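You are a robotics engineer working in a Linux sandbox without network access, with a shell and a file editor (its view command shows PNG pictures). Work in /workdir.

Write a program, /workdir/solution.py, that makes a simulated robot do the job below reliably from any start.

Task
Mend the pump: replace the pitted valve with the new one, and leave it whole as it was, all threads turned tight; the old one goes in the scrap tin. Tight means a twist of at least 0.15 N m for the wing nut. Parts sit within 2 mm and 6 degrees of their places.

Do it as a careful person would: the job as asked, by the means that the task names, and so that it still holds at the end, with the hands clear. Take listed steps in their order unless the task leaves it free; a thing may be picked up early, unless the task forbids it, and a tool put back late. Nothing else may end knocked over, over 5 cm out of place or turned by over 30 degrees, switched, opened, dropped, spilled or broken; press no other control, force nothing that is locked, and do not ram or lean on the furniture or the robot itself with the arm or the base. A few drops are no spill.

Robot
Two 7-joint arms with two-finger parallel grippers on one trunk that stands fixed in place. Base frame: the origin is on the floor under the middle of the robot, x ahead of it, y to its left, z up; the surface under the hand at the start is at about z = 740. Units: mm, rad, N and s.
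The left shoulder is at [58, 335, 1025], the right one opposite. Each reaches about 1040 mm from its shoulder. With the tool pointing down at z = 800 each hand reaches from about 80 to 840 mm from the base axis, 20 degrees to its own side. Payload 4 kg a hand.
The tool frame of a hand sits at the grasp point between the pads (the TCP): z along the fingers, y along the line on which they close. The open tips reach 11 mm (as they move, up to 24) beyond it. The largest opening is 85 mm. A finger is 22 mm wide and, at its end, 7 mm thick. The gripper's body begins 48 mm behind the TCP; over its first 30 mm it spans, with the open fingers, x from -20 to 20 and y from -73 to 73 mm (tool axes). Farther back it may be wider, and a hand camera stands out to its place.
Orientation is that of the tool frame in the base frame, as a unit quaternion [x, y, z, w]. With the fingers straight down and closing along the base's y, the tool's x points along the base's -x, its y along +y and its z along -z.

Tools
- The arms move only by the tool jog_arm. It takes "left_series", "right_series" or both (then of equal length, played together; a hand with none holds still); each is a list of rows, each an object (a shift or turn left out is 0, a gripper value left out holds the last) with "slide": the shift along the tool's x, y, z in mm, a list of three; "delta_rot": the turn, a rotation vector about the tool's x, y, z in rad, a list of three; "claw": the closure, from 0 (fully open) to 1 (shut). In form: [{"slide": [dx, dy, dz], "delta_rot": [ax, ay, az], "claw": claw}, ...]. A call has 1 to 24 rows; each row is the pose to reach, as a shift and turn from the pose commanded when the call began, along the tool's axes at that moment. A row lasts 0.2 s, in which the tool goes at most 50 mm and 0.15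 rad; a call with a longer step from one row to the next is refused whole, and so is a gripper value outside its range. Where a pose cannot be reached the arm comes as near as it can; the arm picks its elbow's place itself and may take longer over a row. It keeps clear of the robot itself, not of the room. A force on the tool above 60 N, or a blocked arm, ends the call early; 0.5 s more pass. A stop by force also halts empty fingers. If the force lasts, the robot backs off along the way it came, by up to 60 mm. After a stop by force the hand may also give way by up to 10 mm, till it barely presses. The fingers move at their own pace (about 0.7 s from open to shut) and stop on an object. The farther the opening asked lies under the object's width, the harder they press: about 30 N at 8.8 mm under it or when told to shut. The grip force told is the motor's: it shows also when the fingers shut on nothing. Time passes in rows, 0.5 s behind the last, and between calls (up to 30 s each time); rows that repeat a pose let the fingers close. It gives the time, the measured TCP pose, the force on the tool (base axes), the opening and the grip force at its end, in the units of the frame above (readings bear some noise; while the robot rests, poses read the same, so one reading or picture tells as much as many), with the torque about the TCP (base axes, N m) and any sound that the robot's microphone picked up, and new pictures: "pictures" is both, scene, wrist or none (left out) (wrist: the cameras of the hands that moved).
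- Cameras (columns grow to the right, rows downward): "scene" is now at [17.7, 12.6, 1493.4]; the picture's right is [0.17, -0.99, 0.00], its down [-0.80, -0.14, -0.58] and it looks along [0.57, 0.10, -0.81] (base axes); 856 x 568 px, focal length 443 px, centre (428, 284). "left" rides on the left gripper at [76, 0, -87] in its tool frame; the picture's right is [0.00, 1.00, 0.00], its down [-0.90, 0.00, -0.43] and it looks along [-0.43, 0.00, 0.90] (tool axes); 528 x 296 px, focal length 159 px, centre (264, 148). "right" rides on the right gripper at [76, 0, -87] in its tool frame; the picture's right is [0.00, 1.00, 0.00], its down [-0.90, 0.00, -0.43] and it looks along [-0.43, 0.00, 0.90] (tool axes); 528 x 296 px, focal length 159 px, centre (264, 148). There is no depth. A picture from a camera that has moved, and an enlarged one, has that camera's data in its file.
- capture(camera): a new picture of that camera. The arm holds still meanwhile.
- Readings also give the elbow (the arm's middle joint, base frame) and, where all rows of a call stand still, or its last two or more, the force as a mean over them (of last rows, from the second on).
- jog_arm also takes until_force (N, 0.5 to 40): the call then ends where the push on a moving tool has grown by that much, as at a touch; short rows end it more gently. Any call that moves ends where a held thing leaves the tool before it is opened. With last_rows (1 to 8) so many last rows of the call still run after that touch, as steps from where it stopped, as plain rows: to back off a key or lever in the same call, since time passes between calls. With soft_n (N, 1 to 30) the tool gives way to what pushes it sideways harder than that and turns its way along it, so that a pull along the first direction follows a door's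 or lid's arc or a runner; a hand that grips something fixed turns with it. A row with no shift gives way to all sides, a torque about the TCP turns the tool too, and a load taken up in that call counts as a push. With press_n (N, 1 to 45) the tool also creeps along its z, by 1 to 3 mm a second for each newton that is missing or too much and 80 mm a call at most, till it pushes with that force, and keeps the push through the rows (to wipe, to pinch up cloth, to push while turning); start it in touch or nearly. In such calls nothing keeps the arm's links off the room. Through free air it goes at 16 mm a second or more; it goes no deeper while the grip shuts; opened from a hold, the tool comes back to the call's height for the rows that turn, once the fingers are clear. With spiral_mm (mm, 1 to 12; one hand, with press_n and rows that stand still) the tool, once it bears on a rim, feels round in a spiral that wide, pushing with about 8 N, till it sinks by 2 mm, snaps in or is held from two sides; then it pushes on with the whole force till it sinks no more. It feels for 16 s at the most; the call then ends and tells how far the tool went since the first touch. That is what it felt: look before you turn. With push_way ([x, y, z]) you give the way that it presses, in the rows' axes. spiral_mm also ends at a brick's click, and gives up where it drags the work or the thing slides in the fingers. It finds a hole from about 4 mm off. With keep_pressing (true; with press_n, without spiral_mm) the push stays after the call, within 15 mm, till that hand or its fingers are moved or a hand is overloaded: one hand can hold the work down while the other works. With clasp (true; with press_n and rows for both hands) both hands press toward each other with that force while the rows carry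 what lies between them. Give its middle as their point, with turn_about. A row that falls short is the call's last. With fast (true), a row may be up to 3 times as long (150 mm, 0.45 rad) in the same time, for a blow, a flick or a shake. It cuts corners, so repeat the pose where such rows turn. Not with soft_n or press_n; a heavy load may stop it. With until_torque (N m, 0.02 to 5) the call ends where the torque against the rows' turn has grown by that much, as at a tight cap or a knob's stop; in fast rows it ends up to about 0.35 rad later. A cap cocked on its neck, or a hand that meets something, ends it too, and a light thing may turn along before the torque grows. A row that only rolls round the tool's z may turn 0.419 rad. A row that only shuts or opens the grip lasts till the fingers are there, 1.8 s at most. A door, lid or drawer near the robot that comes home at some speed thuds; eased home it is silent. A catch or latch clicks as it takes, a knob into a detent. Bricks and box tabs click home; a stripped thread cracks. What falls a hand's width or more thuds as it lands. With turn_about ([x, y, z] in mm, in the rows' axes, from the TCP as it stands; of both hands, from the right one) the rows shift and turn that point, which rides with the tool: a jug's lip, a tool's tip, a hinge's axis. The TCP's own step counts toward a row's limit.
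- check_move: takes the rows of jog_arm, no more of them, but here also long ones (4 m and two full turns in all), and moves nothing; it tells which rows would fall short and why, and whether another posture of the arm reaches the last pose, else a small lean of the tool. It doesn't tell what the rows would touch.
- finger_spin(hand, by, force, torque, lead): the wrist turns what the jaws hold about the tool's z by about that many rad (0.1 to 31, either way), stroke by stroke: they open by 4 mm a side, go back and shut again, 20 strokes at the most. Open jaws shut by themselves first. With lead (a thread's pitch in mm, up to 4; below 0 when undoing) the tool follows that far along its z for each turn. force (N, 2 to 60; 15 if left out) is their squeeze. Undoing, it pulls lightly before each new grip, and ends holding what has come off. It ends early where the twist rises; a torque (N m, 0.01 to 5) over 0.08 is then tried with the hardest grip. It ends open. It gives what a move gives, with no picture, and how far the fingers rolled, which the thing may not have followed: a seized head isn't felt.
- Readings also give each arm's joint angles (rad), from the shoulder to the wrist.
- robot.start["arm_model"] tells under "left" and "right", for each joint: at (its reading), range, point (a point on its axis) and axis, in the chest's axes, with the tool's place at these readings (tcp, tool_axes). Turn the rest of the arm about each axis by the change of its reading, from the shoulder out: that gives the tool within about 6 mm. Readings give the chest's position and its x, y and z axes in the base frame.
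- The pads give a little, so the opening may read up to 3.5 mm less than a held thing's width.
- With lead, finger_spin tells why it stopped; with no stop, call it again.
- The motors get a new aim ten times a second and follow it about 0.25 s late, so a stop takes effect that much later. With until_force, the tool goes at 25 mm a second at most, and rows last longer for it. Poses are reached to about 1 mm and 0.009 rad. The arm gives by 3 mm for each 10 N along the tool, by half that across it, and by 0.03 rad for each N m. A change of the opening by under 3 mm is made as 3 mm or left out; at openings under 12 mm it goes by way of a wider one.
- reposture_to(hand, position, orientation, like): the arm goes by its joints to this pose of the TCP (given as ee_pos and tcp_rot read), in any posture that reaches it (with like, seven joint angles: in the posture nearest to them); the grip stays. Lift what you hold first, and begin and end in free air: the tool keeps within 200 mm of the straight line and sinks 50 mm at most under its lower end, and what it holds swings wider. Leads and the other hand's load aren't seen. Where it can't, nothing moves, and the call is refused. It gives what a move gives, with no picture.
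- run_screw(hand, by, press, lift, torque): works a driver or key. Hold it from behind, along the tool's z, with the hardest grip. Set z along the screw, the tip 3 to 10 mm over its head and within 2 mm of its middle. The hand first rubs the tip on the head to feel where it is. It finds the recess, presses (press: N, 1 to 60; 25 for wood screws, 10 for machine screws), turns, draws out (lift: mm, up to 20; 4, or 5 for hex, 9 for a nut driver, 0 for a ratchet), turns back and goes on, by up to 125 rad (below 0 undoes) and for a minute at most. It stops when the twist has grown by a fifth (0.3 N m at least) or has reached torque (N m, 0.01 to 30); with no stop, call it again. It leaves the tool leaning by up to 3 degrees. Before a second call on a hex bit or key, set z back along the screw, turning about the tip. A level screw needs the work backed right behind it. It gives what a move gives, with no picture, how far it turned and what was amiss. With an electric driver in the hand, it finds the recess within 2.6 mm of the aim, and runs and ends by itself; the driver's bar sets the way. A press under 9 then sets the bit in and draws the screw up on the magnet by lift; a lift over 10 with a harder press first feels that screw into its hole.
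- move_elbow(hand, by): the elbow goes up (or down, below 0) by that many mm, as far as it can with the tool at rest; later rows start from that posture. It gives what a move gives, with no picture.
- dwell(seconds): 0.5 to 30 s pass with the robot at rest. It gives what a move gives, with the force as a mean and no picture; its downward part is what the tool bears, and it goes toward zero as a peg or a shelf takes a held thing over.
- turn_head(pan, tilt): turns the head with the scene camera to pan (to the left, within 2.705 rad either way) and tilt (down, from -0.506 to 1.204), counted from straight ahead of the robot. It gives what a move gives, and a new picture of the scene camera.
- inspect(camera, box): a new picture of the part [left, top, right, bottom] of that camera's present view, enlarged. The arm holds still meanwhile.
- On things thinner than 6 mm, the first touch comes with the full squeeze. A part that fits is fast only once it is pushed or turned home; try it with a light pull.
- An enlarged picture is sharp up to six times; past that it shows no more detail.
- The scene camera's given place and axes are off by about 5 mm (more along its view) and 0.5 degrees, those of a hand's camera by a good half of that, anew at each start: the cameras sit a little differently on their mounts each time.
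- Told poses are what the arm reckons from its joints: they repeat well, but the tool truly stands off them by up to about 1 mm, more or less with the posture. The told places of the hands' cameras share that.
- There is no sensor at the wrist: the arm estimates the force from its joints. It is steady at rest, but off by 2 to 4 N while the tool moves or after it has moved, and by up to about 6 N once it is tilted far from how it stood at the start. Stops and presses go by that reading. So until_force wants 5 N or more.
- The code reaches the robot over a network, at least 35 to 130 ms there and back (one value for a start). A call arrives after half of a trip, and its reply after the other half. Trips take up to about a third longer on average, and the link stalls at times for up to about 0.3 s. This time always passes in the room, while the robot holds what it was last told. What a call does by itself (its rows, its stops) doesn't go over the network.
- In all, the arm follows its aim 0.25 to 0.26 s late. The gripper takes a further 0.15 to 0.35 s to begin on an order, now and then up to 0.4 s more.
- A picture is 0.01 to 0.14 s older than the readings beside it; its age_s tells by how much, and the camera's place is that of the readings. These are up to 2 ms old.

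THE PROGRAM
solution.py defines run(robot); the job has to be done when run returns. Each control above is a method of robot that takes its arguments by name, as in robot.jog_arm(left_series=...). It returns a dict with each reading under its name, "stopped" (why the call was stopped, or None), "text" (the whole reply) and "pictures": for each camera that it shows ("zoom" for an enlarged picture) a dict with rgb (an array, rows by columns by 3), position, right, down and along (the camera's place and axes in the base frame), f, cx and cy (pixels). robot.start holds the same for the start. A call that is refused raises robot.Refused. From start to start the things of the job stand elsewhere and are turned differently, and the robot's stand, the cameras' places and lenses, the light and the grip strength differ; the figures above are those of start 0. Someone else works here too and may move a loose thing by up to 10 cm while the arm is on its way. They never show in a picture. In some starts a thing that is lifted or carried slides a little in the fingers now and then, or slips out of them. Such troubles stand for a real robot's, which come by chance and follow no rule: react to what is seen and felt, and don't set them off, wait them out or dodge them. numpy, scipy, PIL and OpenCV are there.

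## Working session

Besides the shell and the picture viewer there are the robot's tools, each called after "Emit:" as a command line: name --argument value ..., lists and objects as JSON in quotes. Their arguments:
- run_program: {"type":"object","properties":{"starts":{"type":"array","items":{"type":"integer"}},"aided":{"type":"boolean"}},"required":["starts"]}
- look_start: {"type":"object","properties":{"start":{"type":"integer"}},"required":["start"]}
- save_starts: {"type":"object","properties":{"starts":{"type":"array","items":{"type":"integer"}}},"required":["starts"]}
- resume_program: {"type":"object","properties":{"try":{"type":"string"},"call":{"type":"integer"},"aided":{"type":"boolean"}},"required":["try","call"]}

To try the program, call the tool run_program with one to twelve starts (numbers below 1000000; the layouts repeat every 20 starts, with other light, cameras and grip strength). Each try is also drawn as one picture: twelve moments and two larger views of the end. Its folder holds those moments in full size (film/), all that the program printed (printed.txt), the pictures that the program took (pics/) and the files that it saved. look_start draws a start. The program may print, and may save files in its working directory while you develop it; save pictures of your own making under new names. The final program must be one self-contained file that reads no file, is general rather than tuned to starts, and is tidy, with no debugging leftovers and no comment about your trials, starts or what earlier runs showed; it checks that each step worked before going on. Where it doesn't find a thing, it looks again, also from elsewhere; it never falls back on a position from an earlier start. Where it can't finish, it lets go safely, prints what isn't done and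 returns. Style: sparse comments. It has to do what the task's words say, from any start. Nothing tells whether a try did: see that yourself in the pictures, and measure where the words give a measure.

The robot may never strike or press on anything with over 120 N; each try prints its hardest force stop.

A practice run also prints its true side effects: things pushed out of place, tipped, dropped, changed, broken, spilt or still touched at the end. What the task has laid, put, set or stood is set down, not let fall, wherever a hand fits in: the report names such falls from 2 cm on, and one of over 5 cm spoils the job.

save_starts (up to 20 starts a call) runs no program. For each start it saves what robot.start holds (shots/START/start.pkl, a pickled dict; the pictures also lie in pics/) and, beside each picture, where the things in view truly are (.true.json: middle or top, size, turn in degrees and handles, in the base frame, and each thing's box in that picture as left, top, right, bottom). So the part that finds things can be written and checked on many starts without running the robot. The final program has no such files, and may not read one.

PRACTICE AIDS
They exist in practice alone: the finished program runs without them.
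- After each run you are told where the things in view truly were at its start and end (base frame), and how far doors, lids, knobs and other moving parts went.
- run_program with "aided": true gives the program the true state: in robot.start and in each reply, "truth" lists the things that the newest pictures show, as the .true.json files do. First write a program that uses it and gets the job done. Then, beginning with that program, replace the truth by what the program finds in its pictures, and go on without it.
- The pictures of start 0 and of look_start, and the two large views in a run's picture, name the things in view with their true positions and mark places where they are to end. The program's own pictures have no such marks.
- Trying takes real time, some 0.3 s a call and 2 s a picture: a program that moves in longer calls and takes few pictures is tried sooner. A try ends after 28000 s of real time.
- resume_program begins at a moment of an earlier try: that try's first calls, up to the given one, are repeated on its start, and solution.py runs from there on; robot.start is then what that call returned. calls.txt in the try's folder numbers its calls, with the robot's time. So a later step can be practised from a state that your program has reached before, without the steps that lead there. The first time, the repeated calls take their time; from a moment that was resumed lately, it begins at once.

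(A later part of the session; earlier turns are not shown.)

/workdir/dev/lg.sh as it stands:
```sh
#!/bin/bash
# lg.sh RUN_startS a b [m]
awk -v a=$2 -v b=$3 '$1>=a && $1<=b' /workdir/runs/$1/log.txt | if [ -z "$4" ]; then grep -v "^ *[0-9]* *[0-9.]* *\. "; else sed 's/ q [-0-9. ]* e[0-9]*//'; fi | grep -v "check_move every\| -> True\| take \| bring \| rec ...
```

Emit:
run_program --starts '[81,84,91,117,120,123,126,128,129,132,134,138]' --aided true

```text
start 81: the program ran to its end; ended at 1027 s after 513 calls; force stops 0; side effects: none; picture: runs/031_start81/film.png
truly, at the start (base frame, mm): new valve middle [565.0, 121.0, 773.0], turned 31.0 degrees; air vessel middle [515.0, 0.0, 838.0], turned -90.0 degrees; clamp bar middle [515.0, 0.0, 864.0], turned -90.0 degrees; wing nut middle [515.0, 40.0, 879.0], turned -90.0 degrees; wing nut middle [515.0, -40.0, 879.0], turned -90.0 degrees; pump tin top [580.0, -175.0, 759.0], turned -90.0 degrees; feed pump middle [545.0, 0.0, 817.0], turned -90.0 degrees; pump kit board middle [510.0, 0.0, 758.0], turned -90.0 degrees; safety valve middle [455.0, 315.0, 769.0], turned -90.0 degrees; grease cup middle [375.0, 315.0, 758.0], turned -90.0 degrees; engine lamp middle [453.0, 385.0, 773.0], turned -90.0 degrees; grease cup middle [375.0, 385.0, 758.0], turned -90.0 degrees; scrap tin middle [580.0, -175.0, 766.0], turned -90.0 degrees; carrying block middle [570.0, 395.0, 752.0], turned -90.0 degrees; whistle middle [455.0, 450.0, 777.0], turned -90.0 degrees
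truly, at the end (base frame, mm): new valve middle [515.0, -1.0, 816.0], turned -138.0 degrees; air vessel middle [515.0, -1.0, 838.0], turned -96.0 degrees; clamp bar middle [515.0, -1.0, 864.0], turned -90.0 degrees; wing nut middle [515.0, 39.0, 879.0], turned -33.0 degrees; wing nut middle [515.0, -41.0, 879.0], turned 91.0 degrees; pitted valve middle [580.0, -173.0, 777.0], turned 0.0 degrees; pump tin top [580.0, -175.0, 759.0], turned -90.0 degrees; whistle middle [455.0, 450.0, 777.0], turned -90.0 degrees; engine lamp middle [453.0, 385.0, 773.0], turned -90.0 degrees; engine lamp middle [373.0, 450.0, 773.0], turned -90.0 degrees; wooden tray middle [470.0, -420.0, 754.0], turned -90.0 degrees; carrying block middle [570.0, 395.0, 752.0], turned -90.0 degrees; grease cup middle [375.0, 385.0, 758.0], turned -90.0 degrees; safety valve middle [455.0, 315.0, 769.0], turned -90.0 degrees; grease cup middle [375.0, 315.0, 758.0], turned -90.0 degrees; duster middle [723.0, -410.0, 753.0], its own corners [[613.0, -308.0, 745.0], [623.0, -522.0, 741.0], [830.0, -538.0, 741.0], [834.0, -285.0, 741.0]], 37% lying open
[141] DROP clamp bar [ -0.6  -0.9 142. ]
[142] Trouble: the clamp bar slipped out of the fingers.
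[239] DROP new valve [ -0.1  -0.7 184.3]
[240] Trouble: the new valve slipped out of the fingers.
[263] DROP new valve [ 10.9 -12.  165.9]
[264] Trouble: the new valve slipped out of the fingers.
[513] The pump is mended.

start 84: the program ran to its end; ended at 1084 s after 528 calls; force stops 0; side effects: pump nut1 on the floor; picture: runs/031_start84/film.png
truly, at the start (base frame, mm): new valve middle [600.0, 58.0, 773.0], turned -125.0 degrees; air vessel middle [665.0, -50.0, 838.0], turned -90.0 degrees; clamp bar middle [665.0, -50.0, 864.0], turned -90.0 degrees; wing nut middle [665.0, -10.0, 879.0], turned -90.0 degrees; wing nut middle [665.0, -90.0, 879.0], turned -90.0 degrees; pump tin top [730.0, -225.0, 759.0], turned -90.0 degrees; grease cup middle [525.0, 265.0, 758.0], turned -90.0 degrees; safety valve middle [605.0, 265.0, 769.0], turned -90.0 degrees; grease cup middle [525.0, 335.0, 758.0], turned -90.0 degrees; engine lamp middle [603.0, 335.0, 773.0], turned -90.0 degrees; engine lamp middle [523.0, 400.0, 773.0], turned -90.0 degrees; feed pump middle [695.0, -50.0, 817.0], turned -90.0 degrees; pump kit board middle [660.0, -50.0, 758.0], turned -90.0 degrees; whistle middle [605.0, 400.0, 777.0], turned -90.0 degrees
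truly, at the end (base frame, mm): new valve middle [665.0, -50.0, 816.0], turned -127.0 degrees; air vessel middle [665.0, -50.0, 838.0], turned -95.0 degrees; clamp bar middle [496.0, -30.0, 748.0], turned -90.0 degrees; wing nut middle [617.0, -170.0, 765.0], turned 93.0 degrees; pitted valve middle [729.0, -226.0, 772.0], turned -90.0 degrees; pump tin top [730.0, -225.0, 759.0], turned -90.0 degrees; engine lamp middle [523.0, 400.0, 773.0], turned -90.0 degrees; whistle middle [605.0, 400.0, 777.0], turned -90.0 degrees; grease cup middle [525.0, 335.0, 758.0], turned -90.0 degrees; wooden tray middle [620.0, -470.0, 754.0], turned -90.0 degrees; engine lamp middle [603.0, 335.0, 773.0], turned -90.0 degrees; grease cup middle [525.0, 265.0, 758.0], turned -90.0 degrees; safety valve middle [605.0, 265.0, 769.0], turned -90.0 degrees; carrying block middle [720.0, 345.0, 752.0], turned -90.0 degrees; scrap tin middle [730.0, -225.0, 766.0], turned -90.0 degrees
[180] DROP pitted valve [  0.    0.6 184.8]
[181] Trouble: the pitted valve slipped out of the fingers.
[223] Trouble: the new valve is not where it was.
[322] DROP clamp bar [  0.2  -0.4 185.1]
[323] Trouble: the clamp bar slipped out of the fingers.
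[342] Trouble: something is in the way of the fingers at the clamp bar.
[356] Trouble: something is in the way of the fingers at the clamp bar.
[383] Trouble: the clamp bar is not where it was.
[399] Trouble: the clamp bar is not where it was.
[416] Trouble: the clamp bar is not where it was.
[432] Trouble: the clamp bar is not where it was.
[450] Trouble: the clamp bar is not where it was.
[468] Trouble: the clamp bar is not where it was.
[486] Trouble: the clamp bar is not where it was.
[502] Trouble: the clamp bar is not where it was.
[519] Trouble: the clamp bar is not where it was.
[528] Not done: fit the clamp bar; tighten the left wing nut; tighten the right wing nut.

start 91: the program ran to its end; ended at 1074 s after 548 calls; force stops 0; side effects: none; picture: runs/031_start91/film.png
truly, at the start (base frame, mm): new valve middle [464.0, 147.0, 773.0], turned -162.0 degrees; air vessel middle [465.0, -50.0, 838.0], turned -90.0 degrees; clamp bar middle [465.0, -50.0, 864.0], turned -90.0 degrees; wing nut middle [465.0, -10.0, 879.0], turned -90.0 degrees; wing nut middle [465.0, -90.0, 879.0], turned -90.0 degrees; pump tin top [530.0, -225.0, 759.0], turned -90.0 degrees; scrap tin middle [530.0, -225.0, 766.0], turned -90.0 degrees; feed pump middle [495.0, -50.0, 817.0], turned -90.0 degrees; pump kit board middle [460.0, -50.0, 758.0], turned -90.0 degrees; safety valve middle [405.0, 265.0, 769.0], turned -90.0 degrees; grease cup middle [325.0, 265.0, 758.0], turned -90.0 degrees; wooden tray middle [420.0, -470.0, 754.0], turned -90.0 degrees; engine lamp middle [403.0, 335.0, 773.0], turned -90.0 degrees
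truly, at the end (base frame, mm): new valve middle [466.0, -50.0, 816.0], turned 88.0 degrees; air vessel middle [466.0, -49.0, 838.0], turned -30.0 degrees; clamp bar middle [466.0, -50.0, 864.0], turned -90.0 degrees; wing nut middle [466.0, -10.0, 879.0], turned -48.0 degrees; wing nut middle [466.0, -90.0, 879.0], turned 98.0 degrees; pitted valve middle [532.0, -223.0, 777.0], turned 0.0 degrees; pump tin top [530.0, -225.0, 759.0], turned -90.0 degrees; whistle middle [405.0, 400.0, 777.0], turned -90.0 degrees; wooden tray middle [420.0, -470.0, 754.0], turned -90.0 degrees; engine lamp middle [403.0, 335.0, 773.0], turned -90.0 degrees; carrying block middle [520.0, 345.0, 752.0], turned -90.0 degrees; engine lamp middle [323.0, 400.0, 773.0], turned -90.0 degrees; duster middle [673.0, -460.0, 753.0], its own corners [[563.0, -358.0, 745.0], [572.0, -573.0, 741.0], [780.0, -588.0, 741.0], [784.0, -335.0, 741.0]], 37% lying open; grease cup middle [325.0, 335.0, 758.0], turned -90.0 degrees; safety valve middle [405.0, 265.0, 769.0], turned -90.0 degrees; scrap tin middle [530.0, -225.0, 766.0], turned -90.0 degrees
[160] DROP air vessel [ -43.8 -111.7  185. ]
[161] Trouble: the air vessel slipped out of the fingers.
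[233] DROP new valve [  0.6   1.4 184.4]
[234] Trouble: the new valve slipped out of the fingers.
[289] DROP new valve [-67.3  94.7 118.5]
[290] Trouble: the new valve slipped out of the fingers.
[548] The pump is mended.

start 117: the program ran to its end; ended at 1034 s after 498 calls; force stops 0; side effects: none; picture: runs/031_start117/film.png
truly, at the start (base frame, mm): new valve middle [633.0, 130.0, 773.0], turned 162.0 degrees; air vessel middle [515.0, -100.0, 838.0], turned -90.0 degrees; clamp bar middle [515.0, -100.0, 864.0], turned -90.0 degrees; wing nut middle [515.0, -60.0, 879.0], turned -90.0 degrees; wing nut middle [515.0, -140.0, 879.0], turned -90.0 degrees; pump tin top [580.0, -275.0, 759.0], turned -90.0 degrees; safety valve middle [455.0, 215.0, 769.0], turned -90.0 degrees; grease cup middle [375.0, 215.0, 758.0], turned -90.0 degrees; engine lamp middle [453.0, 285.0, 773.0], turned -90.0 degrees; grease cup middle [375.0, 285.0, 758.0], turned -90.0 degrees; whistle middle [455.0, 350.0, 777.0], turned -90.0 degrees; engine lamp middle [373.0, 350.0, 773.0], turned -90.0 degrees; carrying block middle [570.0, 295.0, 752.0], turned -90.0 degrees; feed pump middle [545.0, -100.0, 817.0], turned -90.0 degrees; pump kit board middle [510.0, -100.0, 758.0], turned -90.0 degrees; scrap tin middle [580.0, -275.0, 766.0], turned -90.0 degrees
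truly, at the end (base frame, mm): new valve middle [516.0, -99.0, 816.0], turned -105.0 degrees; air vessel middle [516.0, -99.0, 838.0], turned -100.0 degrees; clamp bar middle [516.0, -98.0, 864.0], turned -91.0 degrees; wing nut middle [516.0, -59.0, 879.0], turned 140.0 degrees; wing nut middle [516.0, -139.0, 879.0], turned -39.0 degrees; pitted valve middle [582.0, -273.0, 777.0], turned 0.0 degrees; pump tin top [581.0, -275.0, 759.0], turned -90.0 degrees; whistle middle [455.0, 350.0, 777.0], turned -90.0 degrees; wooden tray middle [470.0, -520.0, 754.0], turned -90.0 degrees; engine lamp middle [373.0, 350.0, 773.0], turned -90.0 degrees; engine lamp middle [453.0, 285.0, 773.0], turned -90.0 degrees; carrying block middle [570.0, 295.0, 752.0], turned -90.0 degrees; grease cup middle [375.0, 285.0, 758.0], turned -90.0 degrees; scrap tin middle [581.0, -275.0, 766.0], turned -90.0 degrees; safety valve middle [455.0, 215.0, 769.0], turned -90.0 degrees; duster middle [723.0, -510.0, 753.0], its own corners [[613.0, -408.0, 745.0], [623.0, -622.0, 741.0], [830.0, -638.0, 741.0], [834.0, -385.0, 741.0]], 37% lying open
[126] DROP right wing nut [ 72.8 103.9 102.9]
[127] Trouble: the right wing nut slipped out of the fingers.
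[176] DROP clamp bar [  0.3   0.8 146.7]
[177] Trouble: the clamp bar slipped out of the fingers.
[303] DROP clamp bar [-103.6   28.7  140.1]
[304] Trouble: the clamp bar slipped out of the fingers.
[498] The pump is mended.

start 120: the program ran to its end; ended at 1169 s after 569 calls; force stops 0; side effects: none; picture: runs/031_start120/film.png
truly, at the start (base frame, mm): new valve middle [721.0, 251.0, 773.0], turned -132.0 degrees; air vessel middle [615.0, 50.0, 838.0], turned -90.0 degrees; clamp bar middle [615.0, 50.0, 864.0], turned -90.0 degrees; wing nut middle [615.0, 90.0, 879.0], turned -90.0 degrees; wing nut middle [615.0, 10.0, 879.0], turned -90.0 degrees; pump tin top [625.0, -89.0, 759.0], turned -86.0 degrees; scrap tin middle [625.0, -89.0, 766.0], turned -86.0 degrees; feed pump middle [645.0, 50.0, 817.0], turned -90.0 degrees; pump kit board middle [610.0, 50.0, 758.0], turned -90.0 degrees; grease cup middle [475.0, 365.0, 758.0], turned -90.0 degrees; safety valve middle [555.0, 365.0, 769.0], turned -90.0 degrees; wooden tray middle [570.0, -370.0, 754.0], turned -90.0 degrees; grease cup middle [475.0, 435.0, 758.0], turned -90.0 degrees
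truly, at the end (base frame, mm): new valve middle [616.0, 49.0, 816.0], turned 119.0 degrees; air vessel middle [616.0, 49.0, 838.0], turned -93.0 degrees; clamp bar middle [616.0, 49.0, 864.0], turned -90.0 degrees; wing nut middle [616.0, 90.0, 879.0], turned 79.0 degrees; wing nut middle [616.0, 10.0, 879.0], turned 91.0 degrees; pitted valve middle [626.0, -86.0, 777.0], turned -6.0 degrees; pump tin top [625.0, -89.0, 759.0], turned -86.0 degrees; engine lamp middle [473.0, 500.0, 773.0], turned -90.0 degrees; whistle middle [555.0, 500.0, 777.0], turned -90.0 degrees; grease cup middle [475.0, 435.0, 758.0], turned -90.0 degrees; engine lamp middle [553.0, 435.0, 773.0], turned -90.0 degrees; grease cup middle [475.0, 365.0, 758.0], turned -90.0 degrees; safety valve middle [555.0, 365.0, 769.0], turned -90.0 degrees; wooden tray middle [570.0, -370.0, 754.0], turned -90.0 degrees; carrying block middle [670.0, 445.0, 752.0], turned -90.0 degrees; duster middle [823.0, -360.0, 753.0], its own corners [[713.0, -258.0, 745.0], [723.0, -472.0, 741.0], [930.0, -488.0, 741.0], [934.0, -235.0, 741.0]], 37% lying open
[123] DROP right wing nut [-18.5  17.4 184.7]
[124] Trouble: the right wing nut slipped out of the fingers.
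[240] DROP new valve [106.9 200.5 162.4]
[241] Trouble: the new valve slipped out of the fingers.
[364] DROP left wing nut [-16.1  -1.6 184.5]
[365] Trouble: the left wing nut slipped out of the fingers.
[396] Trouble: the fingers did not close on the left wing nut.
[569] The pump is mended.

start 123: the program ran to its end; ended at 1136 s after 545 calls; force stops 0; side effects: none; picture: runs/031_start123/film.png
truly, at the start (base frame, mm): new valve middle [584.0, 55.0, 773.0], turned -68.0 degrees; air vessel middle [465.0, -100.0, 838.0], turned -90.0 degrees; clamp bar middle [465.0, -100.0, 864.0], turned -90.0 degrees; wing nut middle [465.0, -60.0, 879.0], turned -90.0 degrees; wing nut middle [465.0, -140.0, 879.0], turned -90.0 degrees; pump tin top [530.0, -275.0, 759.0], turned -90.0 degrees; safety valve middle [405.0, 215.0, 769.0], turned -90.0 degrees; feed pump middle [495.0, -100.0, 817.0], turned -90.0 degrees; grease cup middle [325.0, 215.0, 758.0], turned -90.0 degrees; pump kit board middle [460.0, -100.0, 758.0], turned -90.0 degrees; engine lamp middle [403.0, 285.0, 773.0], turned -90.0 degrees; carrying block middle [520.0, 295.0, 752.0], turned -90.0 degrees; scrap tin middle [530.0, -275.0, 766.0], turned -90.0 degrees; grease cup middle [325.0, 285.0, 758.0], turned -90.0 degrees; whistle middle [405.0, 350.0, 777.0], turned -90.0 degrees
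truly, at the end (base frame, mm): new valve middle [466.0, -98.0, 816.0], turned 0.0 degrees; air vessel middle [467.0, -98.0, 838.0], turned -97.0 degrees; clamp bar middle [467.0, -98.0, 864.0], turned -90.0 degrees; wing nut middle [467.0, -58.0, 879.0], turned -52.0 degrees; wing nut middle [466.0, -138.0, 879.0], turned -55.0 degrees; pitted valve middle [532.0, -273.0, 777.0], turned 1.0 degrees; pump tin top [531.0, -274.0, 759.0], turned -90.0 degrees; wooden tray middle [420.0, -520.0, 754.0], turned -90.0 degrees; whistle middle [405.0, 350.0, 777.0], turned -90.0 degrees; engine lamp middle [323.0, 350.0, 773.0], turned -90.0 degrees; carrying block middle [520.0, 295.0, 752.0], turned -90.0 degrees; engine lamp middle [403.0, 285.0, 773.0], turned -90.0 degrees; scrap tin middle [531.0, -274.0, 766.0], turned -90.0 degrees; duster middle [673.0, -510.0, 753.0], its own corners [[563.0, -408.0, 745.0], [573.0, -622.0, 741.0], [780.0, -638.0, 741.0], [784.0, -385.0, 741.0]], 37% lying open; grease cup middle [325.0, 285.0, 758.0], turned -90.0 degrees; safety valve middle [405.0, 215.0, 769.0], turned -90.0 degrees
[64] DROP left wing nut [  0.3 115.5 184.8]
[65] Trouble: the left wing nut slipped out of the fingers.
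[151] DROP right wing nut [ -0.2 114.6  53.6]
[152] Trouble: the right wing nut slipped out of the fingers.
[272] DROP new valve [118.9 155.6 185.4]
[273] Trouble: the new valve slipped out of the fingers.
[545] The pump is mended.

start 126: the program ran to its end; ended at 1347 s after 593 calls; force stops 0; side effects: none; picture: runs/031_start126/film.png
truly, at the start (base frame, mm): new valve middle [619.0, 282.0, 754.0], turned 70.0 degrees; air vessel middle [515.0, 0.0, 838.0], turned -90.0 degrees; clamp bar middle [515.0, 0.0, 864.0], turned -90.0 degrees; wing nut middle [515.0, 40.0, 879.0], turned -90.0 degrees; wing nut middle [515.0, -40.0, 879.0], turned -90.0 degrees; pump tin top [580.0, -175.0, 759.0], turned -90.0 degrees; feed pump middle [545.0, 0.0, 817.0], turned -90.0 degrees; scrap tin middle [580.0, -175.0, 766.0], turned -90.0 degrees; pump kit board middle [510.0, 0.0, 758.0], turned -90.0 degrees; grease cup middle [375.0, 315.0, 758.0], turned -90.0 degrees; safety valve middle [455.0, 315.0, 769.0], turned -90.0 degrees
truly, at the end (base frame, mm): new valve middle [504.0, -122.0, 773.0], turned -150.0 degrees; air vessel middle [515.0, -1.0, 838.0], turned -90.0 degrees; clamp bar middle [515.0, -1.0, 864.0], turned -90.0 degrees; wing nut middle [561.0, 119.0, 763.0], turned 89.0 degrees; wing nut middle [515.0, -41.0, 879.0], turned -90.0 degrees; pump tin top [580.0, -175.0, 759.0], turned -90.0 degrees; whistle middle [455.0, 450.0, 777.0], turned -90.0 degrees; engine lamp middle [453.0, 385.0, 773.0], turned -90.0 degrees; engine lamp middle [373.0, 450.0, 773.0], turned -90.0 degrees; wooden tray middle [470.0, -420.0, 754.0], turned -90.0 degrees; carrying block middle [570.0, 395.0, 752.0], turned -90.0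 degrees; grease cup middle [375.0, 385.0, 758.0], turned -90.0 degrees; safety valve middle [455.0, 315.0, 769.0], turned -90.0 degrees; grease cup middle [375.0, 315.0, 758.0], turned -90.0 degrees; duster middle [723.0, -410.0, 753.0], its own corners [[613.0, -308.0, 745.0], [622.0, -523.0, 741.0], [830.0, -538.0, 741.0], [834.0, -285.0, 741.0]], 37% lying open; scrap tin middle [580.0, -175.0, 766.0], turned -90.0 degrees
[111] DROP left wing nut [ 24.7  76.8 184.9]
[112] Trouble: the left wing nut slipped out of the fingers.
[138] DROP left wing nut [  8.7 115.9 162.9]
[139] Trouble: the left wing nut slipped out of the fingers.
[170] Trouble: the left wing nut slipped out of the fingers.
[208] Trouble: the fingers did not close on the left wing nut.
[236] Trouble: the left wing nut slipped out of the fingers.
[265] Trouble: something is in the way of the fingers at the left wing nut.
[283] Trouble: something is in the way of the fingers at the left wing nut.
[354] Trouble: something is in the way of the fingers at the left wing nut.
[374] DROP left wing nut [ 54.3 130.  184.8]
[375] Trouble: the left wing nut slipped out of the fingers.
[426] Trouble: something is in the way of the fingers at the left wing nut.
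[482] Trouble: something is in the way of the fingers at the left wing nut.
[585] Trouble: the left wing nut does not stand on the board.
[593] Not done: take the left wing nut off; take the right wing nut off; take the clamp bar off; take the air vessel off; put the pitted valve in the scrap tin; fit the new valve; fit the air vessel; fit the clamp bar; tighten the left wing nut; tighten the right wing nut.

start 128: the program ran to its end; ended at 1280 s after 594 calls; force stops 0; side effects: none; picture: runs/031_start128/film.png
truly, at the start (base frame, mm): new valve middle [580.0, 60.0, 773.0], turned 158.0 degrees; air vessel middle [665.0, 50.0, 838.0], turned -90.0 degrees; clamp bar middle [665.0, 50.0, 864.0], turned -90.0 degrees; wing nut middle [665.0, 90.0, 879.0], turned -90.0 degrees; wing nut middle [665.0, 10.0, 879.0], turned -90.0 degrees; pump tin top [730.0, -125.0, 759.0], turned -90.0 degrees; grease cup middle [525.0, 365.0, 758.0], turned -90.0 degrees; safety valve middle [605.0, 365.0, 769.0], turned -90.0 degrees; grease cup middle [525.0, 435.0, 758.0], turned -90.0 degrees; engine lamp middle [603.0, 435.0, 773.0], turned -90.0 degrees; engine lamp middle [523.0, 500.0, 773.0], turned -90.0 degrees; whistle middle [605.0, 500.0, 777.0], turned -90.0 degrees; feed pump middle [695.0, 50.0, 817.0], turned -90.0 degrees; pump kit board middle [660.0, 50.0, 758.0], turned -90.0 degrees; wooden tray middle [620.0, -370.0, 754.0], turned -90.0 degrees; scrap tin middle [730.0, -125.0, 766.0], turned -90.0 degrees
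truly, at the end (base frame, mm): new valve middle [666.0, 50.0, 816.0], turned -119.0 degrees; air vessel middle [666.0, 49.0, 838.0], turned -104.0 degrees; clamp bar middle [666.0, 50.0, 864.0], turned -90.0 degrees; wing nut middle [666.0, 90.0, 879.0], turned -87.0 degrees; wing nut middle [666.0, 10.0, 879.0], turned 96.0 degrees; pitted valve middle [730.0, -123.0, 777.0], turned 10.0 degrees; pump tin top [730.0, -125.0, 759.0], turned -90.0 degrees; engine lamp middle [523.0, 500.0, 773.0], turned -90.0 degrees; grease cup middle [525.0, 435.0, 758.0], turned -90.0 degrees; whistle middle [605.0, 500.0, 777.0], turned -90.0 degrees; grease cup middle [525.0, 365.0, 758.0], turned -90.0 degrees; engine lamp middle [603.0, 435.0, 773.0], turned -90.0 degrees; safety valve middle [605.0, 365.0, 769.0], turned -90.0 degrees; wooden tray middle [620.0, -370.0, 754.0], turned -90.0 degrees; carrying block middle [720.0, 445.0, 752.0], turned -90.0 degrees
[67] DROP left wing nut [ 15.3  56.  184.5]
[68] Trouble: the left wing nut slipped out of the fingers.
[98] Trouble: something is in the way of the fingers at the left wing nut.
[134] Trouble: something is in the way of the fingers at the left wing nut.
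[166] DROP left wing nut [-52.3 139.1 162.8]
[167] Trouble: the left wing nut slipped out of the fingers.
[382] DROP air vessel [ 43.6 104.  184.9]
[383] Trouble: the air vessel slipped out of the fingers.
[594] The pump is mended.

start 129: the program ran to its end; ended at 2809 s after 1580 calls; force stops 0; side effects: none; picture: runs/031_start129/film.png
truly, at the start (base frame, mm): new valve middle [448.0, 282.0, 773.0], turned -164.0 degrees; air vessel middle [465.0, 50.0, 838.0], turned -90.0 degrees; clamp bar middle [465.0, 50.0, 864.0], turned -90.0 degrees; wing nut middle [465.0, 90.0, 879.0], turned -90.0 degrees; wing nut middle [465.0, 10.0, 879.0], turned -90.0 degrees; pump tin top [530.0, -125.0, 759.0], turned -90.0 degrees; feed pump middle [495.0, 50.0, 817.0], turned -90.0 degrees; safety valve middle [405.0, 365.0, 769.0], turned -90.0 degrees; pump kit board middle [460.0, 50.0, 758.0], turned -90.0 degrees; grease cup middle [325.0, 365.0, 758.0], turned -90.0 degrees; engine lamp middle [403.0, 435.0, 773.0], turned -90.0 degrees; grease cup middle [325.0, 435.0, 758.0], turned -90.0 degrees; scrap tin middle [530.0, -125.0, 766.0], turned -90.0 degrees; carrying block middle [520.0, 445.0, 752.0], turned -90.0 degrees; whistle middle [405.0, 500.0, 777.0], turned -90.0 degrees
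truly, at the end (base frame, mm): new valve middle [533.0, -47.0, 767.0], turned -29.0 degrees; air vessel middle [410.0, 158.0, 782.0], turned -90.0 degrees; clamp bar middle [437.0, -94.0, 760.0], turned -90.0 degrees; wing nut middle [533.0, 154.0, 765.0], turned -88.0 degrees; wing nut middle [466.0, 198.0, 765.0], turned 79.0 degrees; pitted valve middle [509.0, -128.0, 771.0], turned -147.0 degrees; pump tin top [530.0, -125.0, 759.0], turned -90.0 degrees; whistle middle [405.0, 500.0, 777.0], turned -90.0 degrees; engine lamp middle [403.0, 435.0, 773.0], turned -90.0 degrees; carrying block middle [520.0, 445.0, 752.0], turned -90.0 degrees; safety valve middle [405.0, 365.0, 769.0], turned -90.0 degrees; wooden tray middle [420.0, -370.0, 754.0], turned -90.0 degrees; engine lamp middle [323.0, 500.0, 773.0], turned -90.0 degrees; grease cup middle [325.0, 435.0, 758.0], turned -90.0 degrees; grease cup middle [325.0, 365.0, 758.0], turned -90.0 degrees; duster middle [673.0, -360.0, 753.0], its own corners [[563.0, -258.0, 745.0], [572.0, -473.0, 741.0], [780.0, -488.0, 741.0], [784.0, -235.0, 741.0]], 37% lying open
[124] DROP right wing nut [ -24.3 -116.3   81.5]
[125] Trouble: the right wing nut slipped out of the fingers.
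[229] DROP pitted valve [ -0.1  -0.9 184.5]
[230] Trouble: the pitted valve slipped out of the fingers.
[292] DROP new valve [ -0.2   0.8 184.6]
[293] Trouble: the new valve slipped out of the fingers.
[421] Trouble: the new valve cannot be brought to the pump.
[536] Trouble: the new valve cannot be brought to the pump.
[652] Trouble: the new valve cannot be brought to the pump.
[767] Trouble: the new valve cannot be brought to the pump.
[882] Trouble: the new valve cannot be brought to the pump.
[997] Trouble: the new valve cannot be brought to the pump.
[1112] Trouble: the new valve cannot be brought to the pump.
[1227] Trouble: the new valve cannot be brought to the pump.
[1342] Trouble: the new valve cannot be brought to the pump.
[1457] Trouble: the new valve cannot be brought to the pump.
[1572] Trouble: the new valve cannot be brought to the pump.
[1580] Not done: fit the new valve; fit the air vessel; fit the clamp bar; tighten the left wing nut; tighten the right wing nut.

start 132: the program ran to its end; ended at 668 s after 327 calls; force stops 0; side effects: none; picture: runs/031_start132/film.png
truly, at the start (base frame, mm): new valve middle [373.0, 47.0, 773.0], turned 49.0 degrees; air vessel middle [465.0, 50.0, 838.0], turned -90.0 degrees; clamp bar middle [465.0, 50.0, 864.0], turned -90.0 degrees; wing nut middle [465.0, 90.0, 879.0], turned -90.0 degrees; wing nut middle [465.0, 10.0, 879.0], turned -90.0 degrees; pump tin top [530.0, -125.0, 759.0], turned -90.0 degrees; safety valve middle [405.0, 365.0, 769.0], turned -90.0 degrees; engine lamp middle [403.0, 435.0, 773.0], turned -90.0 degrees; grease cup middle [325.0, 365.0, 758.0], turned -90.0 degrees; carrying block middle [520.0, 445.0, 752.0], turned -90.0 degrees; feed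 pump middle [495.0, 50.0, 817.0], turned -90.0 degrees; whistle middle [405.0, 500.0, 777.0], turned -90.0 degrees; grease cup middle [325.0, 435.0, 758.0], turned -90.0 degrees; pump kit board middle [460.0, 50.0, 758.0], turned -90.0 degrees; scrap tin middle [530.0, -125.0, 766.0], turned -90.0 degrees; engine lamp middle [323.0, 500.0, 773.0], turned -90.0 degrees
truly, at the end (base frame, mm): new valve middle [373.0, 47.0, 773.0], turned 49.0 degrees; air vessel middle [464.0, 49.0, 838.0], turned -88.0 degrees; clamp bar middle [464.0, 49.0, 864.0], turned -88.0 degrees; wing nut middle [513.0, 162.0, 765.0], turned -88.0 degrees; wing nut middle [466.0, 9.0, 887.0], turned 54.0 degrees; pump tin top [530.0, -125.0, 759.0], turned -90.0 degrees; whistle middle [405.0, 500.0, 777.0], turned -90.0 degrees; engine lamp middle [403.0, 435.0, 773.0], turned -90.0 degrees; carrying block middle [520.0, 445.0, 752.0], turned -90.0 degrees; safety valve middle [405.0, 365.0, 769.0], turned -90.0 degrees; wooden tray middle [420.0, -370.0, 754.0], turned -90.0 degrees; engine lamp middle [323.0, 500.0, 773.0], turned -90.0 degrees; grease cup middle [325.0, 435.0, 758.0], turned -90.0 degrees; grease cup middle [325.0, 365.0, 758.0], turned -90.0 degrees; duster middle [673.0, -360.0, 753.0], its own corners [[563.0, -258.0, 745.0], [572.0, -473.0, 741.0], [780.0, -488.0, 741.0], [784.0, -235.0, 741.0]], 37% lying open; leaflet middle [809.0, 470.0, 873.0], turned -90.0 degrees
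[121] DROP right wing nut [ -0.9 -41.4 168.5]
[122] Trouble: the right wing nut slipped out of the fingers.
[153] Trouble: the right wing nut jams on its stud.
[171] Trouble: the right wing nut jams on its stud.
[190] Trouble: the right wing nut jams on its stud.
[208] Trouble: the right wing nut jams on its stud.
[226] Trouble: the right wing nut jams on its stud.
[244] Trouble: the right wing nut jams on its stud.
[248] Trouble: the left arm did not get through.
[262] Trouble: the right wing nut jams on its stud.
[280] Trouble: the right wing nut jams on its stud.
[299] Trouble: the right wing nut jams on its stud.
[317] Trouble: the right wing nut jams on its stud.
[327] Not done: take the right wing nut off; take the clamp bar off; take the air vessel off; put the pitted valve in the scrap tin; fit the new valve; fit the air vessel; fit the clamp bar; tighten the left wing nut; tighten the right wing nut.

start 134: the program ran to its end; ended at 858 s after 356 calls; force stops 0; side effects: none; picture: runs/031_start134/film.png
truly, at the start (base frame, mm): new valve middle [460.0, 225.0, 773.0], turned -79.0 degrees; air vessel middle [515.0, 100.0, 838.0], turned -90.0 degrees; clamp bar middle [515.0, 100.0, 864.0], turned -90.0 degrees; wing nut middle [515.0, 140.0, 879.0], turned -90.0 degrees; wing nut middle [515.0, 60.0, 879.0], turned -90.0 degrees; pump tin top [580.0, -75.0, 759.0], turned -90.0 degrees; feed pump middle [545.0, 100.0, 817.0], turned -90.0 degrees; safety valve middle [455.0, 415.0, 769.0], turned -90.0 degrees; pump kit board middle [510.0, 100.0, 758.0], turned -90.0 degrees; scrap tin middle [580.0, -75.0, 766.0], turned -90.0 degrees; grease cup middle [375.0, 415.0, 758.0], turned -90.0 degrees; engine lamp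 middle [453.0, 485.0, 773.0], turned -90.0 degrees; wooden tray middle [470.0, -320.0, 754.0], turned -90.0 degrees; grease cup middle [375.0, 485.0, 758.0], turned -90.0 degrees; carrying block middle [570.0, 495.0, 752.0], turned -90.0 degrees; whistle middle [455.0, 550.0, 777.0], turned -90.0 degrees
truly, at the end (base frame, mm): new valve middle [460.0, 225.0, 773.0], turned -79.0 degrees; air vessel middle [515.0, 100.0, 838.0], turned -90.0 degrees; clamp bar middle [515.0, 100.0, 864.0], turned -90.0 degrees; wing nut middle [584.0, 245.0, 773.0], turned 82.0 degrees; wing nut middle [515.0, 60.0, 879.0], turned -90.0 degrees; pump tin top [580.0, -75.0, 759.0], turned -90.0 degrees; engine lamp middle [453.0, 485.0, 773.0], turned -90.0 degrees; whistle middle [455.0, 550.0, 777.0], turned -90.0 degrees; safety valve middle [455.0, 415.0, 769.0], turned -90.0 degrees; grease cup middle [375.0, 485.0, 758.0], turned -90.0 degrees; carrying block middle [570.0, 495.0, 752.0], turned -90.0 degrees; grease cup middle [375.0, 415.0, 758.0], turned -90.0 degrees; engine lamp middle [373.0, 550.0, 773.0], turned -90.0 degrees; wooden tray middle [470.0, -320.0, 754.0], turned -90.0 degrees; duster middle [723.0, -310.0, 753.0], its own corners [[613.0, -208.0, 745.0], [623.0, -422.0, 741.0], [830.0, -438.0, 741.0], [834.0, -185.0, 741.0]], 37% lying open; leaflet middle [858.0, 520.0, 873.0], turned -90.0 degrees
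[68] DROP left wing nut [ 50.6 104.8 185. ]
[69] Trouble: the left wing nut slipped out of the fingers.
[102] DROP left wing nut [ 63.8 114.3 185. ]
[103] Trouble: the left wing nut slipped out of the fingers.
[125] Trouble: something is in the way of the fingers at the left wing nut.
[141] Trouble: something is in the way of the fingers at the left wing nut.
[213] Trouble: something is in the way of the fingers at the left wing nut.
[230] Trouble: something is in the way of the fingers at the left wing nut.
[246] Trouble: something is in the way of the fingers at the left wing nut.
[262] Trouble: something is in the way of the fingers at the left wing nut.
[283] Trouble: something is in the way of the fingers at the left wing nut.
[304] Trouble: something is in the way of the fingers at the left wing nut.
[323] Trouble: something is in the way of the fingers at the left wing nut.
[345] Trouble: something is in the way of the fingers at the left wing nut.
[356] Not done: take the left wing nut off; take the right wing nut off; take the clamp bar off; take the air vessel off; put the pitted valve in the scrap tin; fit the new valve; fit the air vessel; fit the clamp bar; tighten the left wing nut; tighten the right wing nut.

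start 138: the program ran to its end; ended at 971 s after 451 calls; force stops 0; side effects: none; picture: runs/031_start138/film.png
truly, at the start (base frame, mm): new valve middle [596.0, 102.0, 773.0], turned 93.0 degrees; air vessel middle [565.0, 0.0, 838.0], turned -90.0 degrees; clamp bar middle [565.0, 0.0, 864.0], turned -90.0 degrees; wing nut middle [565.0, 40.0, 879.0], turned -90.0 degrees; wing nut middle [565.0, -40.0, 879.0], turned -90.0 degrees; pump tin top [630.0, -175.0, 759.0], turned -90.0 degrees; scrap tin middle [630.0, -175.0, 766.0], turned -90.0 degrees; feed pump middle [595.0, 0.0, 817.0], turned -90.0 degrees; pump kit board middle [560.0, 0.0, 758.0], turned -90.0 degrees
truly, at the end (base frame, mm): new valve middle [566.0, 0.0, 816.0], turned 90.0 degrees; air vessel middle [565.0, -1.0, 838.0], turned -99.0 degrees; clamp bar middle [565.0, 0.0, 864.0], turned -90.0 degrees; wing nut middle [565.0, 40.0, 879.0], turned 146.0 degrees; wing nut middle [565.0, -40.0, 879.0], turned 79.0 degrees; pitted valve middle [629.0, -173.0, 777.0], turned 0.0 degrees; pump tin top [630.0, -175.0, 759.0], turned -90.0 degrees; whistle middle [505.0, 450.0, 777.0], turned -90.0 degrees; engine lamp middle [423.0, 450.0, 773.0], turned -90.0 degrees; engine lamp middle [503.0, 385.0, 773.0], turned -90.0 degrees; wooden tray middle [520.0, -420.0, 754.0], turned -90.0 degrees; grease cup middle [425.0, 385.0, 758.0], turned -90.0 degrees; safety valve middle [505.0, 315.0, 769.0], turned -90.0 degrees; grease cup middle [425.0, 315.0, 758.0], turned -90.0 degrees; carrying block middle [620.0, 395.0, 752.0], turned -90.0 degrees; duster middle [773.0, -410.0, 753.0], its own corners [[663.0, -308.0, 745.0], [673.0, -522.0, 741.0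], [880.0, -538.0, 741.0], [884.0, -285.0, 741.0]], 37% lying open
[161] DROP air vessel [ -0.1   0.3 103.9]
[349] DROP right wing nut [-47.9 112.7  51.2]
[350] Trouble: the right wing nut slipped out of the fingers.
[451] The pump is mended.
```

```bash
cd /workdir
dev/lg.sh 031_start132 105 156 m | grep -v "follow\|match" | cut -c1-170 | tail -50
```

```text
 114 283.8 comes_off left
 115 284.6 . l 1 [464.6 8.8 903.5] y-2.06 w 15.6 F [1.0, -1.9, -8.7] M 0.24 
 116 285.4 . l 1 [464.6 8.8 903.5] y-2.06 w 15.6 F [-0.4, -3.1, -0.7] M 0.24 
 116 285.4 -> False
 117 290.9 . l 11 [465.4 9.4 903.4] y1.08 w 15.6 F [0.3, -2.0, 0.1] M 0.1 
 118 293.9 . l 8 [465.4 9.2 903.5] y-2.06 w 15.6 F [1.4, -1.5, 0.7] M 0.15 
 118 293.9 comes_off left
 119 294.7 . l 1 [464.8 9.9 907.6] y-2.06 w 15.6 F [0.1, -1.0, -1.7] M -0.19 
 120 296.1 . l 4 [464.8 9.7 924.3] y-2.06 w 29.9 F [0.1, -1.2, -1.1] M 0.0 
 121 297.3 . l 3 [464.7 9.5 924.2] y-2.06 w 29.9 F [0.1, -1.0, -1.3] M 0.0 
 121 297.3 DROP right wing nut
 122 298.5 . l 1 [464.7 9.5 924.2] y-2.06 w 0.0 F [0.1, -1.1, -1.4] M 0.01 
 122 298.5 PRINT Trouble: the right wing nut slipped out of the fingers.
 123 299.7 . l 1 [464.7 9.5 924.2] y-2.06 w 16.0 F [0.0, -1.3, -1.3] M 0.0 
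 124 300.5 . l 1 [465.3 9.7 940.6] y-2.06 w 16.0 F [-0.4, -0.9, -1.7] M 0.05 
 125 303.4 . l move_elbow [465.5 9.6 940.5] y-2.06 w 16.0 F [0.3, -0.2, -0.7] M 0.04 left hand out of reach, approached as far as the arm can: row 1
 126 308.6 . l 22 [476. 371.1 987.6] y1.38 w 16.0 F [-0.2, -0.4, -1.2] M 0.19 
 127 310.5 . l 6 [479.5 470. 999.5] y0.60 w 16.0 F [-0.9, -1.5, -0.4] M 0.03 
 128 312.9 . r 9 [ 532. -122.5 939.6] y0.01 w 56.4 F [0.9, -0.2, -2.3] M 0.06 
 130 316.2 . r 9 [ 480.8 -469.8 1000.1] y-0.59 w 56.4 F [0.1, -1.3, 0.8] M 0.05 
 131 319.8 . l 11 [466.7 51.1 940.7] y-4.71 w 55.9 F [-0.2, -2.0, -0.2] M 0.0 
 132 319.8 lay_aside right wing nut
 132 319.8 find right wing nut
 132 319.8 changes right wing nut
 133 322.9 . l 11 [ 479.8 470.4 1000.7] y0.60 w 55.9 F [0.1, -1.0, -0.9] M 0.01 
 134 322.9 -> ([465.4 10.1 869.3] h1.57 t0.0 [441.8 52.7 755.7] h0.00 t0.0 [570.2 22.1 755.7] h0.00 t0.0 [471.8 20.3 884.3] h0.00 t0.0)
 135 326.1 . l 12 [465.8 8.7 939.6] y0.00 w 55.9 F [-0.5, -0.8, -0.2] M -0.06 
 136 326.1 -> (0.69 [465.6 9. 877.1] h0.88 t0.0)
 137 348.1 . l 2 [442.2 52.8 940.3] y0.00 w 55.9 F [-0.8, -0.4, -0.1] M 0.15 
 138 348.1 -> (0.42 [419.5 48.5 789.6] h-0.01 t88.5)
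 139 353.4 . l 4 [570. 22.3 940.5] y0.00 w 55.9 F [-0.1, -1.1, -0.8] M -0.06 
 140 353.4 -> (0.28 [542.5 32. 778.6] h1.59 t87.9)
 141 362.2 . l 3 [471.7 20.3 940.3] y0.00 w 55.9 F [0.6, -0.1, -1.1] M -0.03 
 142 362.2 -> (0.71 [466.1 9. 875.9] h0.88 t0.0)
 143 381.5 . l 1 [465.8 8.8 940.7] y-0.00 w 55.9 F [-0.8, -1.2, -2.0] M 0.13 
 145 387.9 . l 13 [465.4 50.7 941.7] y1.57 w 55.9 F [-0.7, -1.1, -0.3] M -0.1 
 146 387.9 unscrew left right wing nut
 146 387.9 grip_nut left right wing nut 1
 146 387.9 see_nut left right wing nut
 147 389.7 . l 2 [465.3 10. 940.5] y-4.71 w 44.0 F [-0.4, -0.3, -1.7] M 0.07 
 148 390.5 . l 1 [465.5 9.4 930.7] y-4.71 w 44.0 F [0.4, 0.4, 0.2] M 0.2 
 149 390.5 * nut undone 7.90 err [0.4 0.3 0.4] tyaw 50.0 ttilt 0
 150 392.9 . l 6 [465.7 9. 930.7] y0.88 w 44.0 F [0.2, 0.1, -1.7] M -0.04 
 151 394.8 . l 6 [465. 9.4 903.5] y0.88 w 44.0 F [0.0, -1.0, -0.8] M 0.29 
 152 396.2 . l 1 [464.8 9. 904.4] y0.88 w 16.0 F [-1.1, -0.2, 0.9] M 0.02 
 153 397.6 . l 9 [463.3 5.7 903.7] y1.51 w 18.9 F [-1.8, -3.8, -0.5] M -0.33 stopped in row 3 (left hand): the torque grew by the amount asked; the commanded pose is now 
 153 397.6 PRINT Trouble: the right wing nut jams on its stud.
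 154 399.3 . l 1 [463.2 5.7 903.8] y1.51 w 34.9 F [-0.8, -0.2, -0.5] M -0.01 
 155 401.2 . l 6 [465.4 8.9 928.8] y1.52 w 34.9 F [0.2, -1.3, -2.5] M -0.26 
 156 402.0 . l 1 [464.2 8.6 941. ] y1.52 w 34.9 F [-0.2, -1.4, -0.5] M -0.08 
```

```bash
cd /workdir; dev/lg.sh 031_start129 305 365 | grep -v "follow_up\|check_move" | cut -c1-170 | tail -50
```

```text
 306 634.0 * follow new valve 0.28 [434.7 49.3 755.3] h0.00 t0.0 err [-36.3 -0.7 -48.7] tyaw -174.0 ttilt 28
 306 634.0 * match new valve 0.18 [433.5 43.3 766.9] h-0.00 t0.0 err [-37.5 -6.7 -37.1] tyaw -174.0 ttilt 28
 306 634.0 -> (0.28 [434.7 49.3 755.3] h0.00 t0.0)
 308 636.5 * follow new valve 0.78 [462.9 49.6 805.9] h0.05 t27.9 err [ 0.3 -0.1 -0.2] tyaw -174.0 ttilt 28
 309 636.5 -> ([463.2 49.6 843.4] 0.05 -0.79 12 18 True 4.88)
 313 641.8 * follow new valve 0.74 [465. 49.6 805.9] h0.05 t25.7 err [1.8 0. 0.1] tyaw -174.0 ttilt 28
 313 641.8 -> ([472.1 50. 837.4] 1.62 0 26.93 32.93 False 4.00)
 321 656.8 put_on_board left (left)
 321 656.8 free_spot left 0.00 [-0.4 7.9 34.6] h-1.57 t153.9 (left)
 322 656.8 -> ([529.1 -45.8 755.4] 1.57)
 322 656.8 set_down left [529.1 -45.8 755.4] 1.57 0.00
 326 664.1 let_go left
 329 666.3 * follow new valve 0.07 [520.5 -44.5 757. ] h-0.08 t26.9 err [-22.4 1.8 6. ] tyaw -30.0 ttilt 111
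 329 666.3 * match new valve 0.34 [543.7 -26.7 758. ] h-1.45 t63.3 err [-5.4 4.3 -0.9] tyaw -30.0 ttilt 111
 329 666.3 -> False
 329 666.3 -> False
 329 666.3 -> False
 333 675.1 * follow new valve 0.23 [536.9 -46.6 756.9] h-0.02 t24.5 err [-6.6 0.2 6.3] tyaw -30.0 ttilt 111
 333 675.1 * match new valve 0.72 [535. -46.5 772. ] h-0.03 t111.8 err [ 0.7 -0.1 -1.7] tyaw -30.0 ttilt 111
 333 675.1 -> ([551.4 -47.1 779.6] -1.60 0 37.66 53.66 False 0.00)
 336 681.8 * follow new valve 0.62 [534.5 -45.9 773.6] h-0.03 t111.5 err [ 0.3 0.6 -0. ] tyaw -30.0 ttilt 111
 336 681.8 * match new valve 0.63 [534.5 -45.9 773.7] h-0.03 t111.5 err [0.3 0.7 0.1] tyaw -30.0 ttilt 111
 336 681.8 -> ([551. -46.3 781.4] -1.60 0 37.67 53.67 False 0.00)
 341 691.8 put_on_board right (right)
 341 691.8 free_spot right 0.00 [ 0.6 -17.1 8.1] h1.57 t68.4 (right)
 342 691.8 -> ([533.1 -45.8 755.4] -1.57)
 342 691.8 set_down right [533.1 -45.8 755.4] -1.57 0.00
 346 698.6 let_go right
 349 701.0 * follow new valve 0.58 [516.2 -46.7 772.8] h0.00 t111.2 err [-1. 0.4 -0.7] tyaw -29.0 ttilt 111
 349 701.0 * match new valve 0.58 [516.2 -46.7 772.8] h0.00 t111.2 err [-1. 0.3 -0.8] tyaw -29.0 ttilt 111
 352 707.6 * follow new valve 0.72 [517.2 -46.5 772.2] h0.00 t111.2 err [ 0. 0.6 -1.3] tyaw -29.0 ttilt 111
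 352 707.6 -> ([533.8 -46.4 780. ] -1.57 0 37.68 53.68 False 0.00)
 355 712.6 * follow new valve 0.60 [517.1 -46.4 773.4] h0.00 t111.1 err [-0.1 0.7 -0.1] tyaw -29.0 ttilt 111
 355 712.6 * match new valve 0.60 [517.1 -46.3 773.4] h0.00 t111.1 err [-0.1 0.7 -0. ] tyaw -29.0 ttilt 111
 355 712.6 -> ([533.7 -46.3 781.3] -1.57 0 37.69 53.69 False 0.00)
 360 723.7 put_on_board right (right)
 360 723.7 free_spot right 0.00 [ -0.2 -16.7 8.7] h1.57 t68.9 (right)
 361 723.7 -> ([529.1 -49.8 755.4] -1.57)
 361 723.7 set_down right [529.1 -49.8 755.4] -1.57 0.00
 364 729.5 let_go right
```

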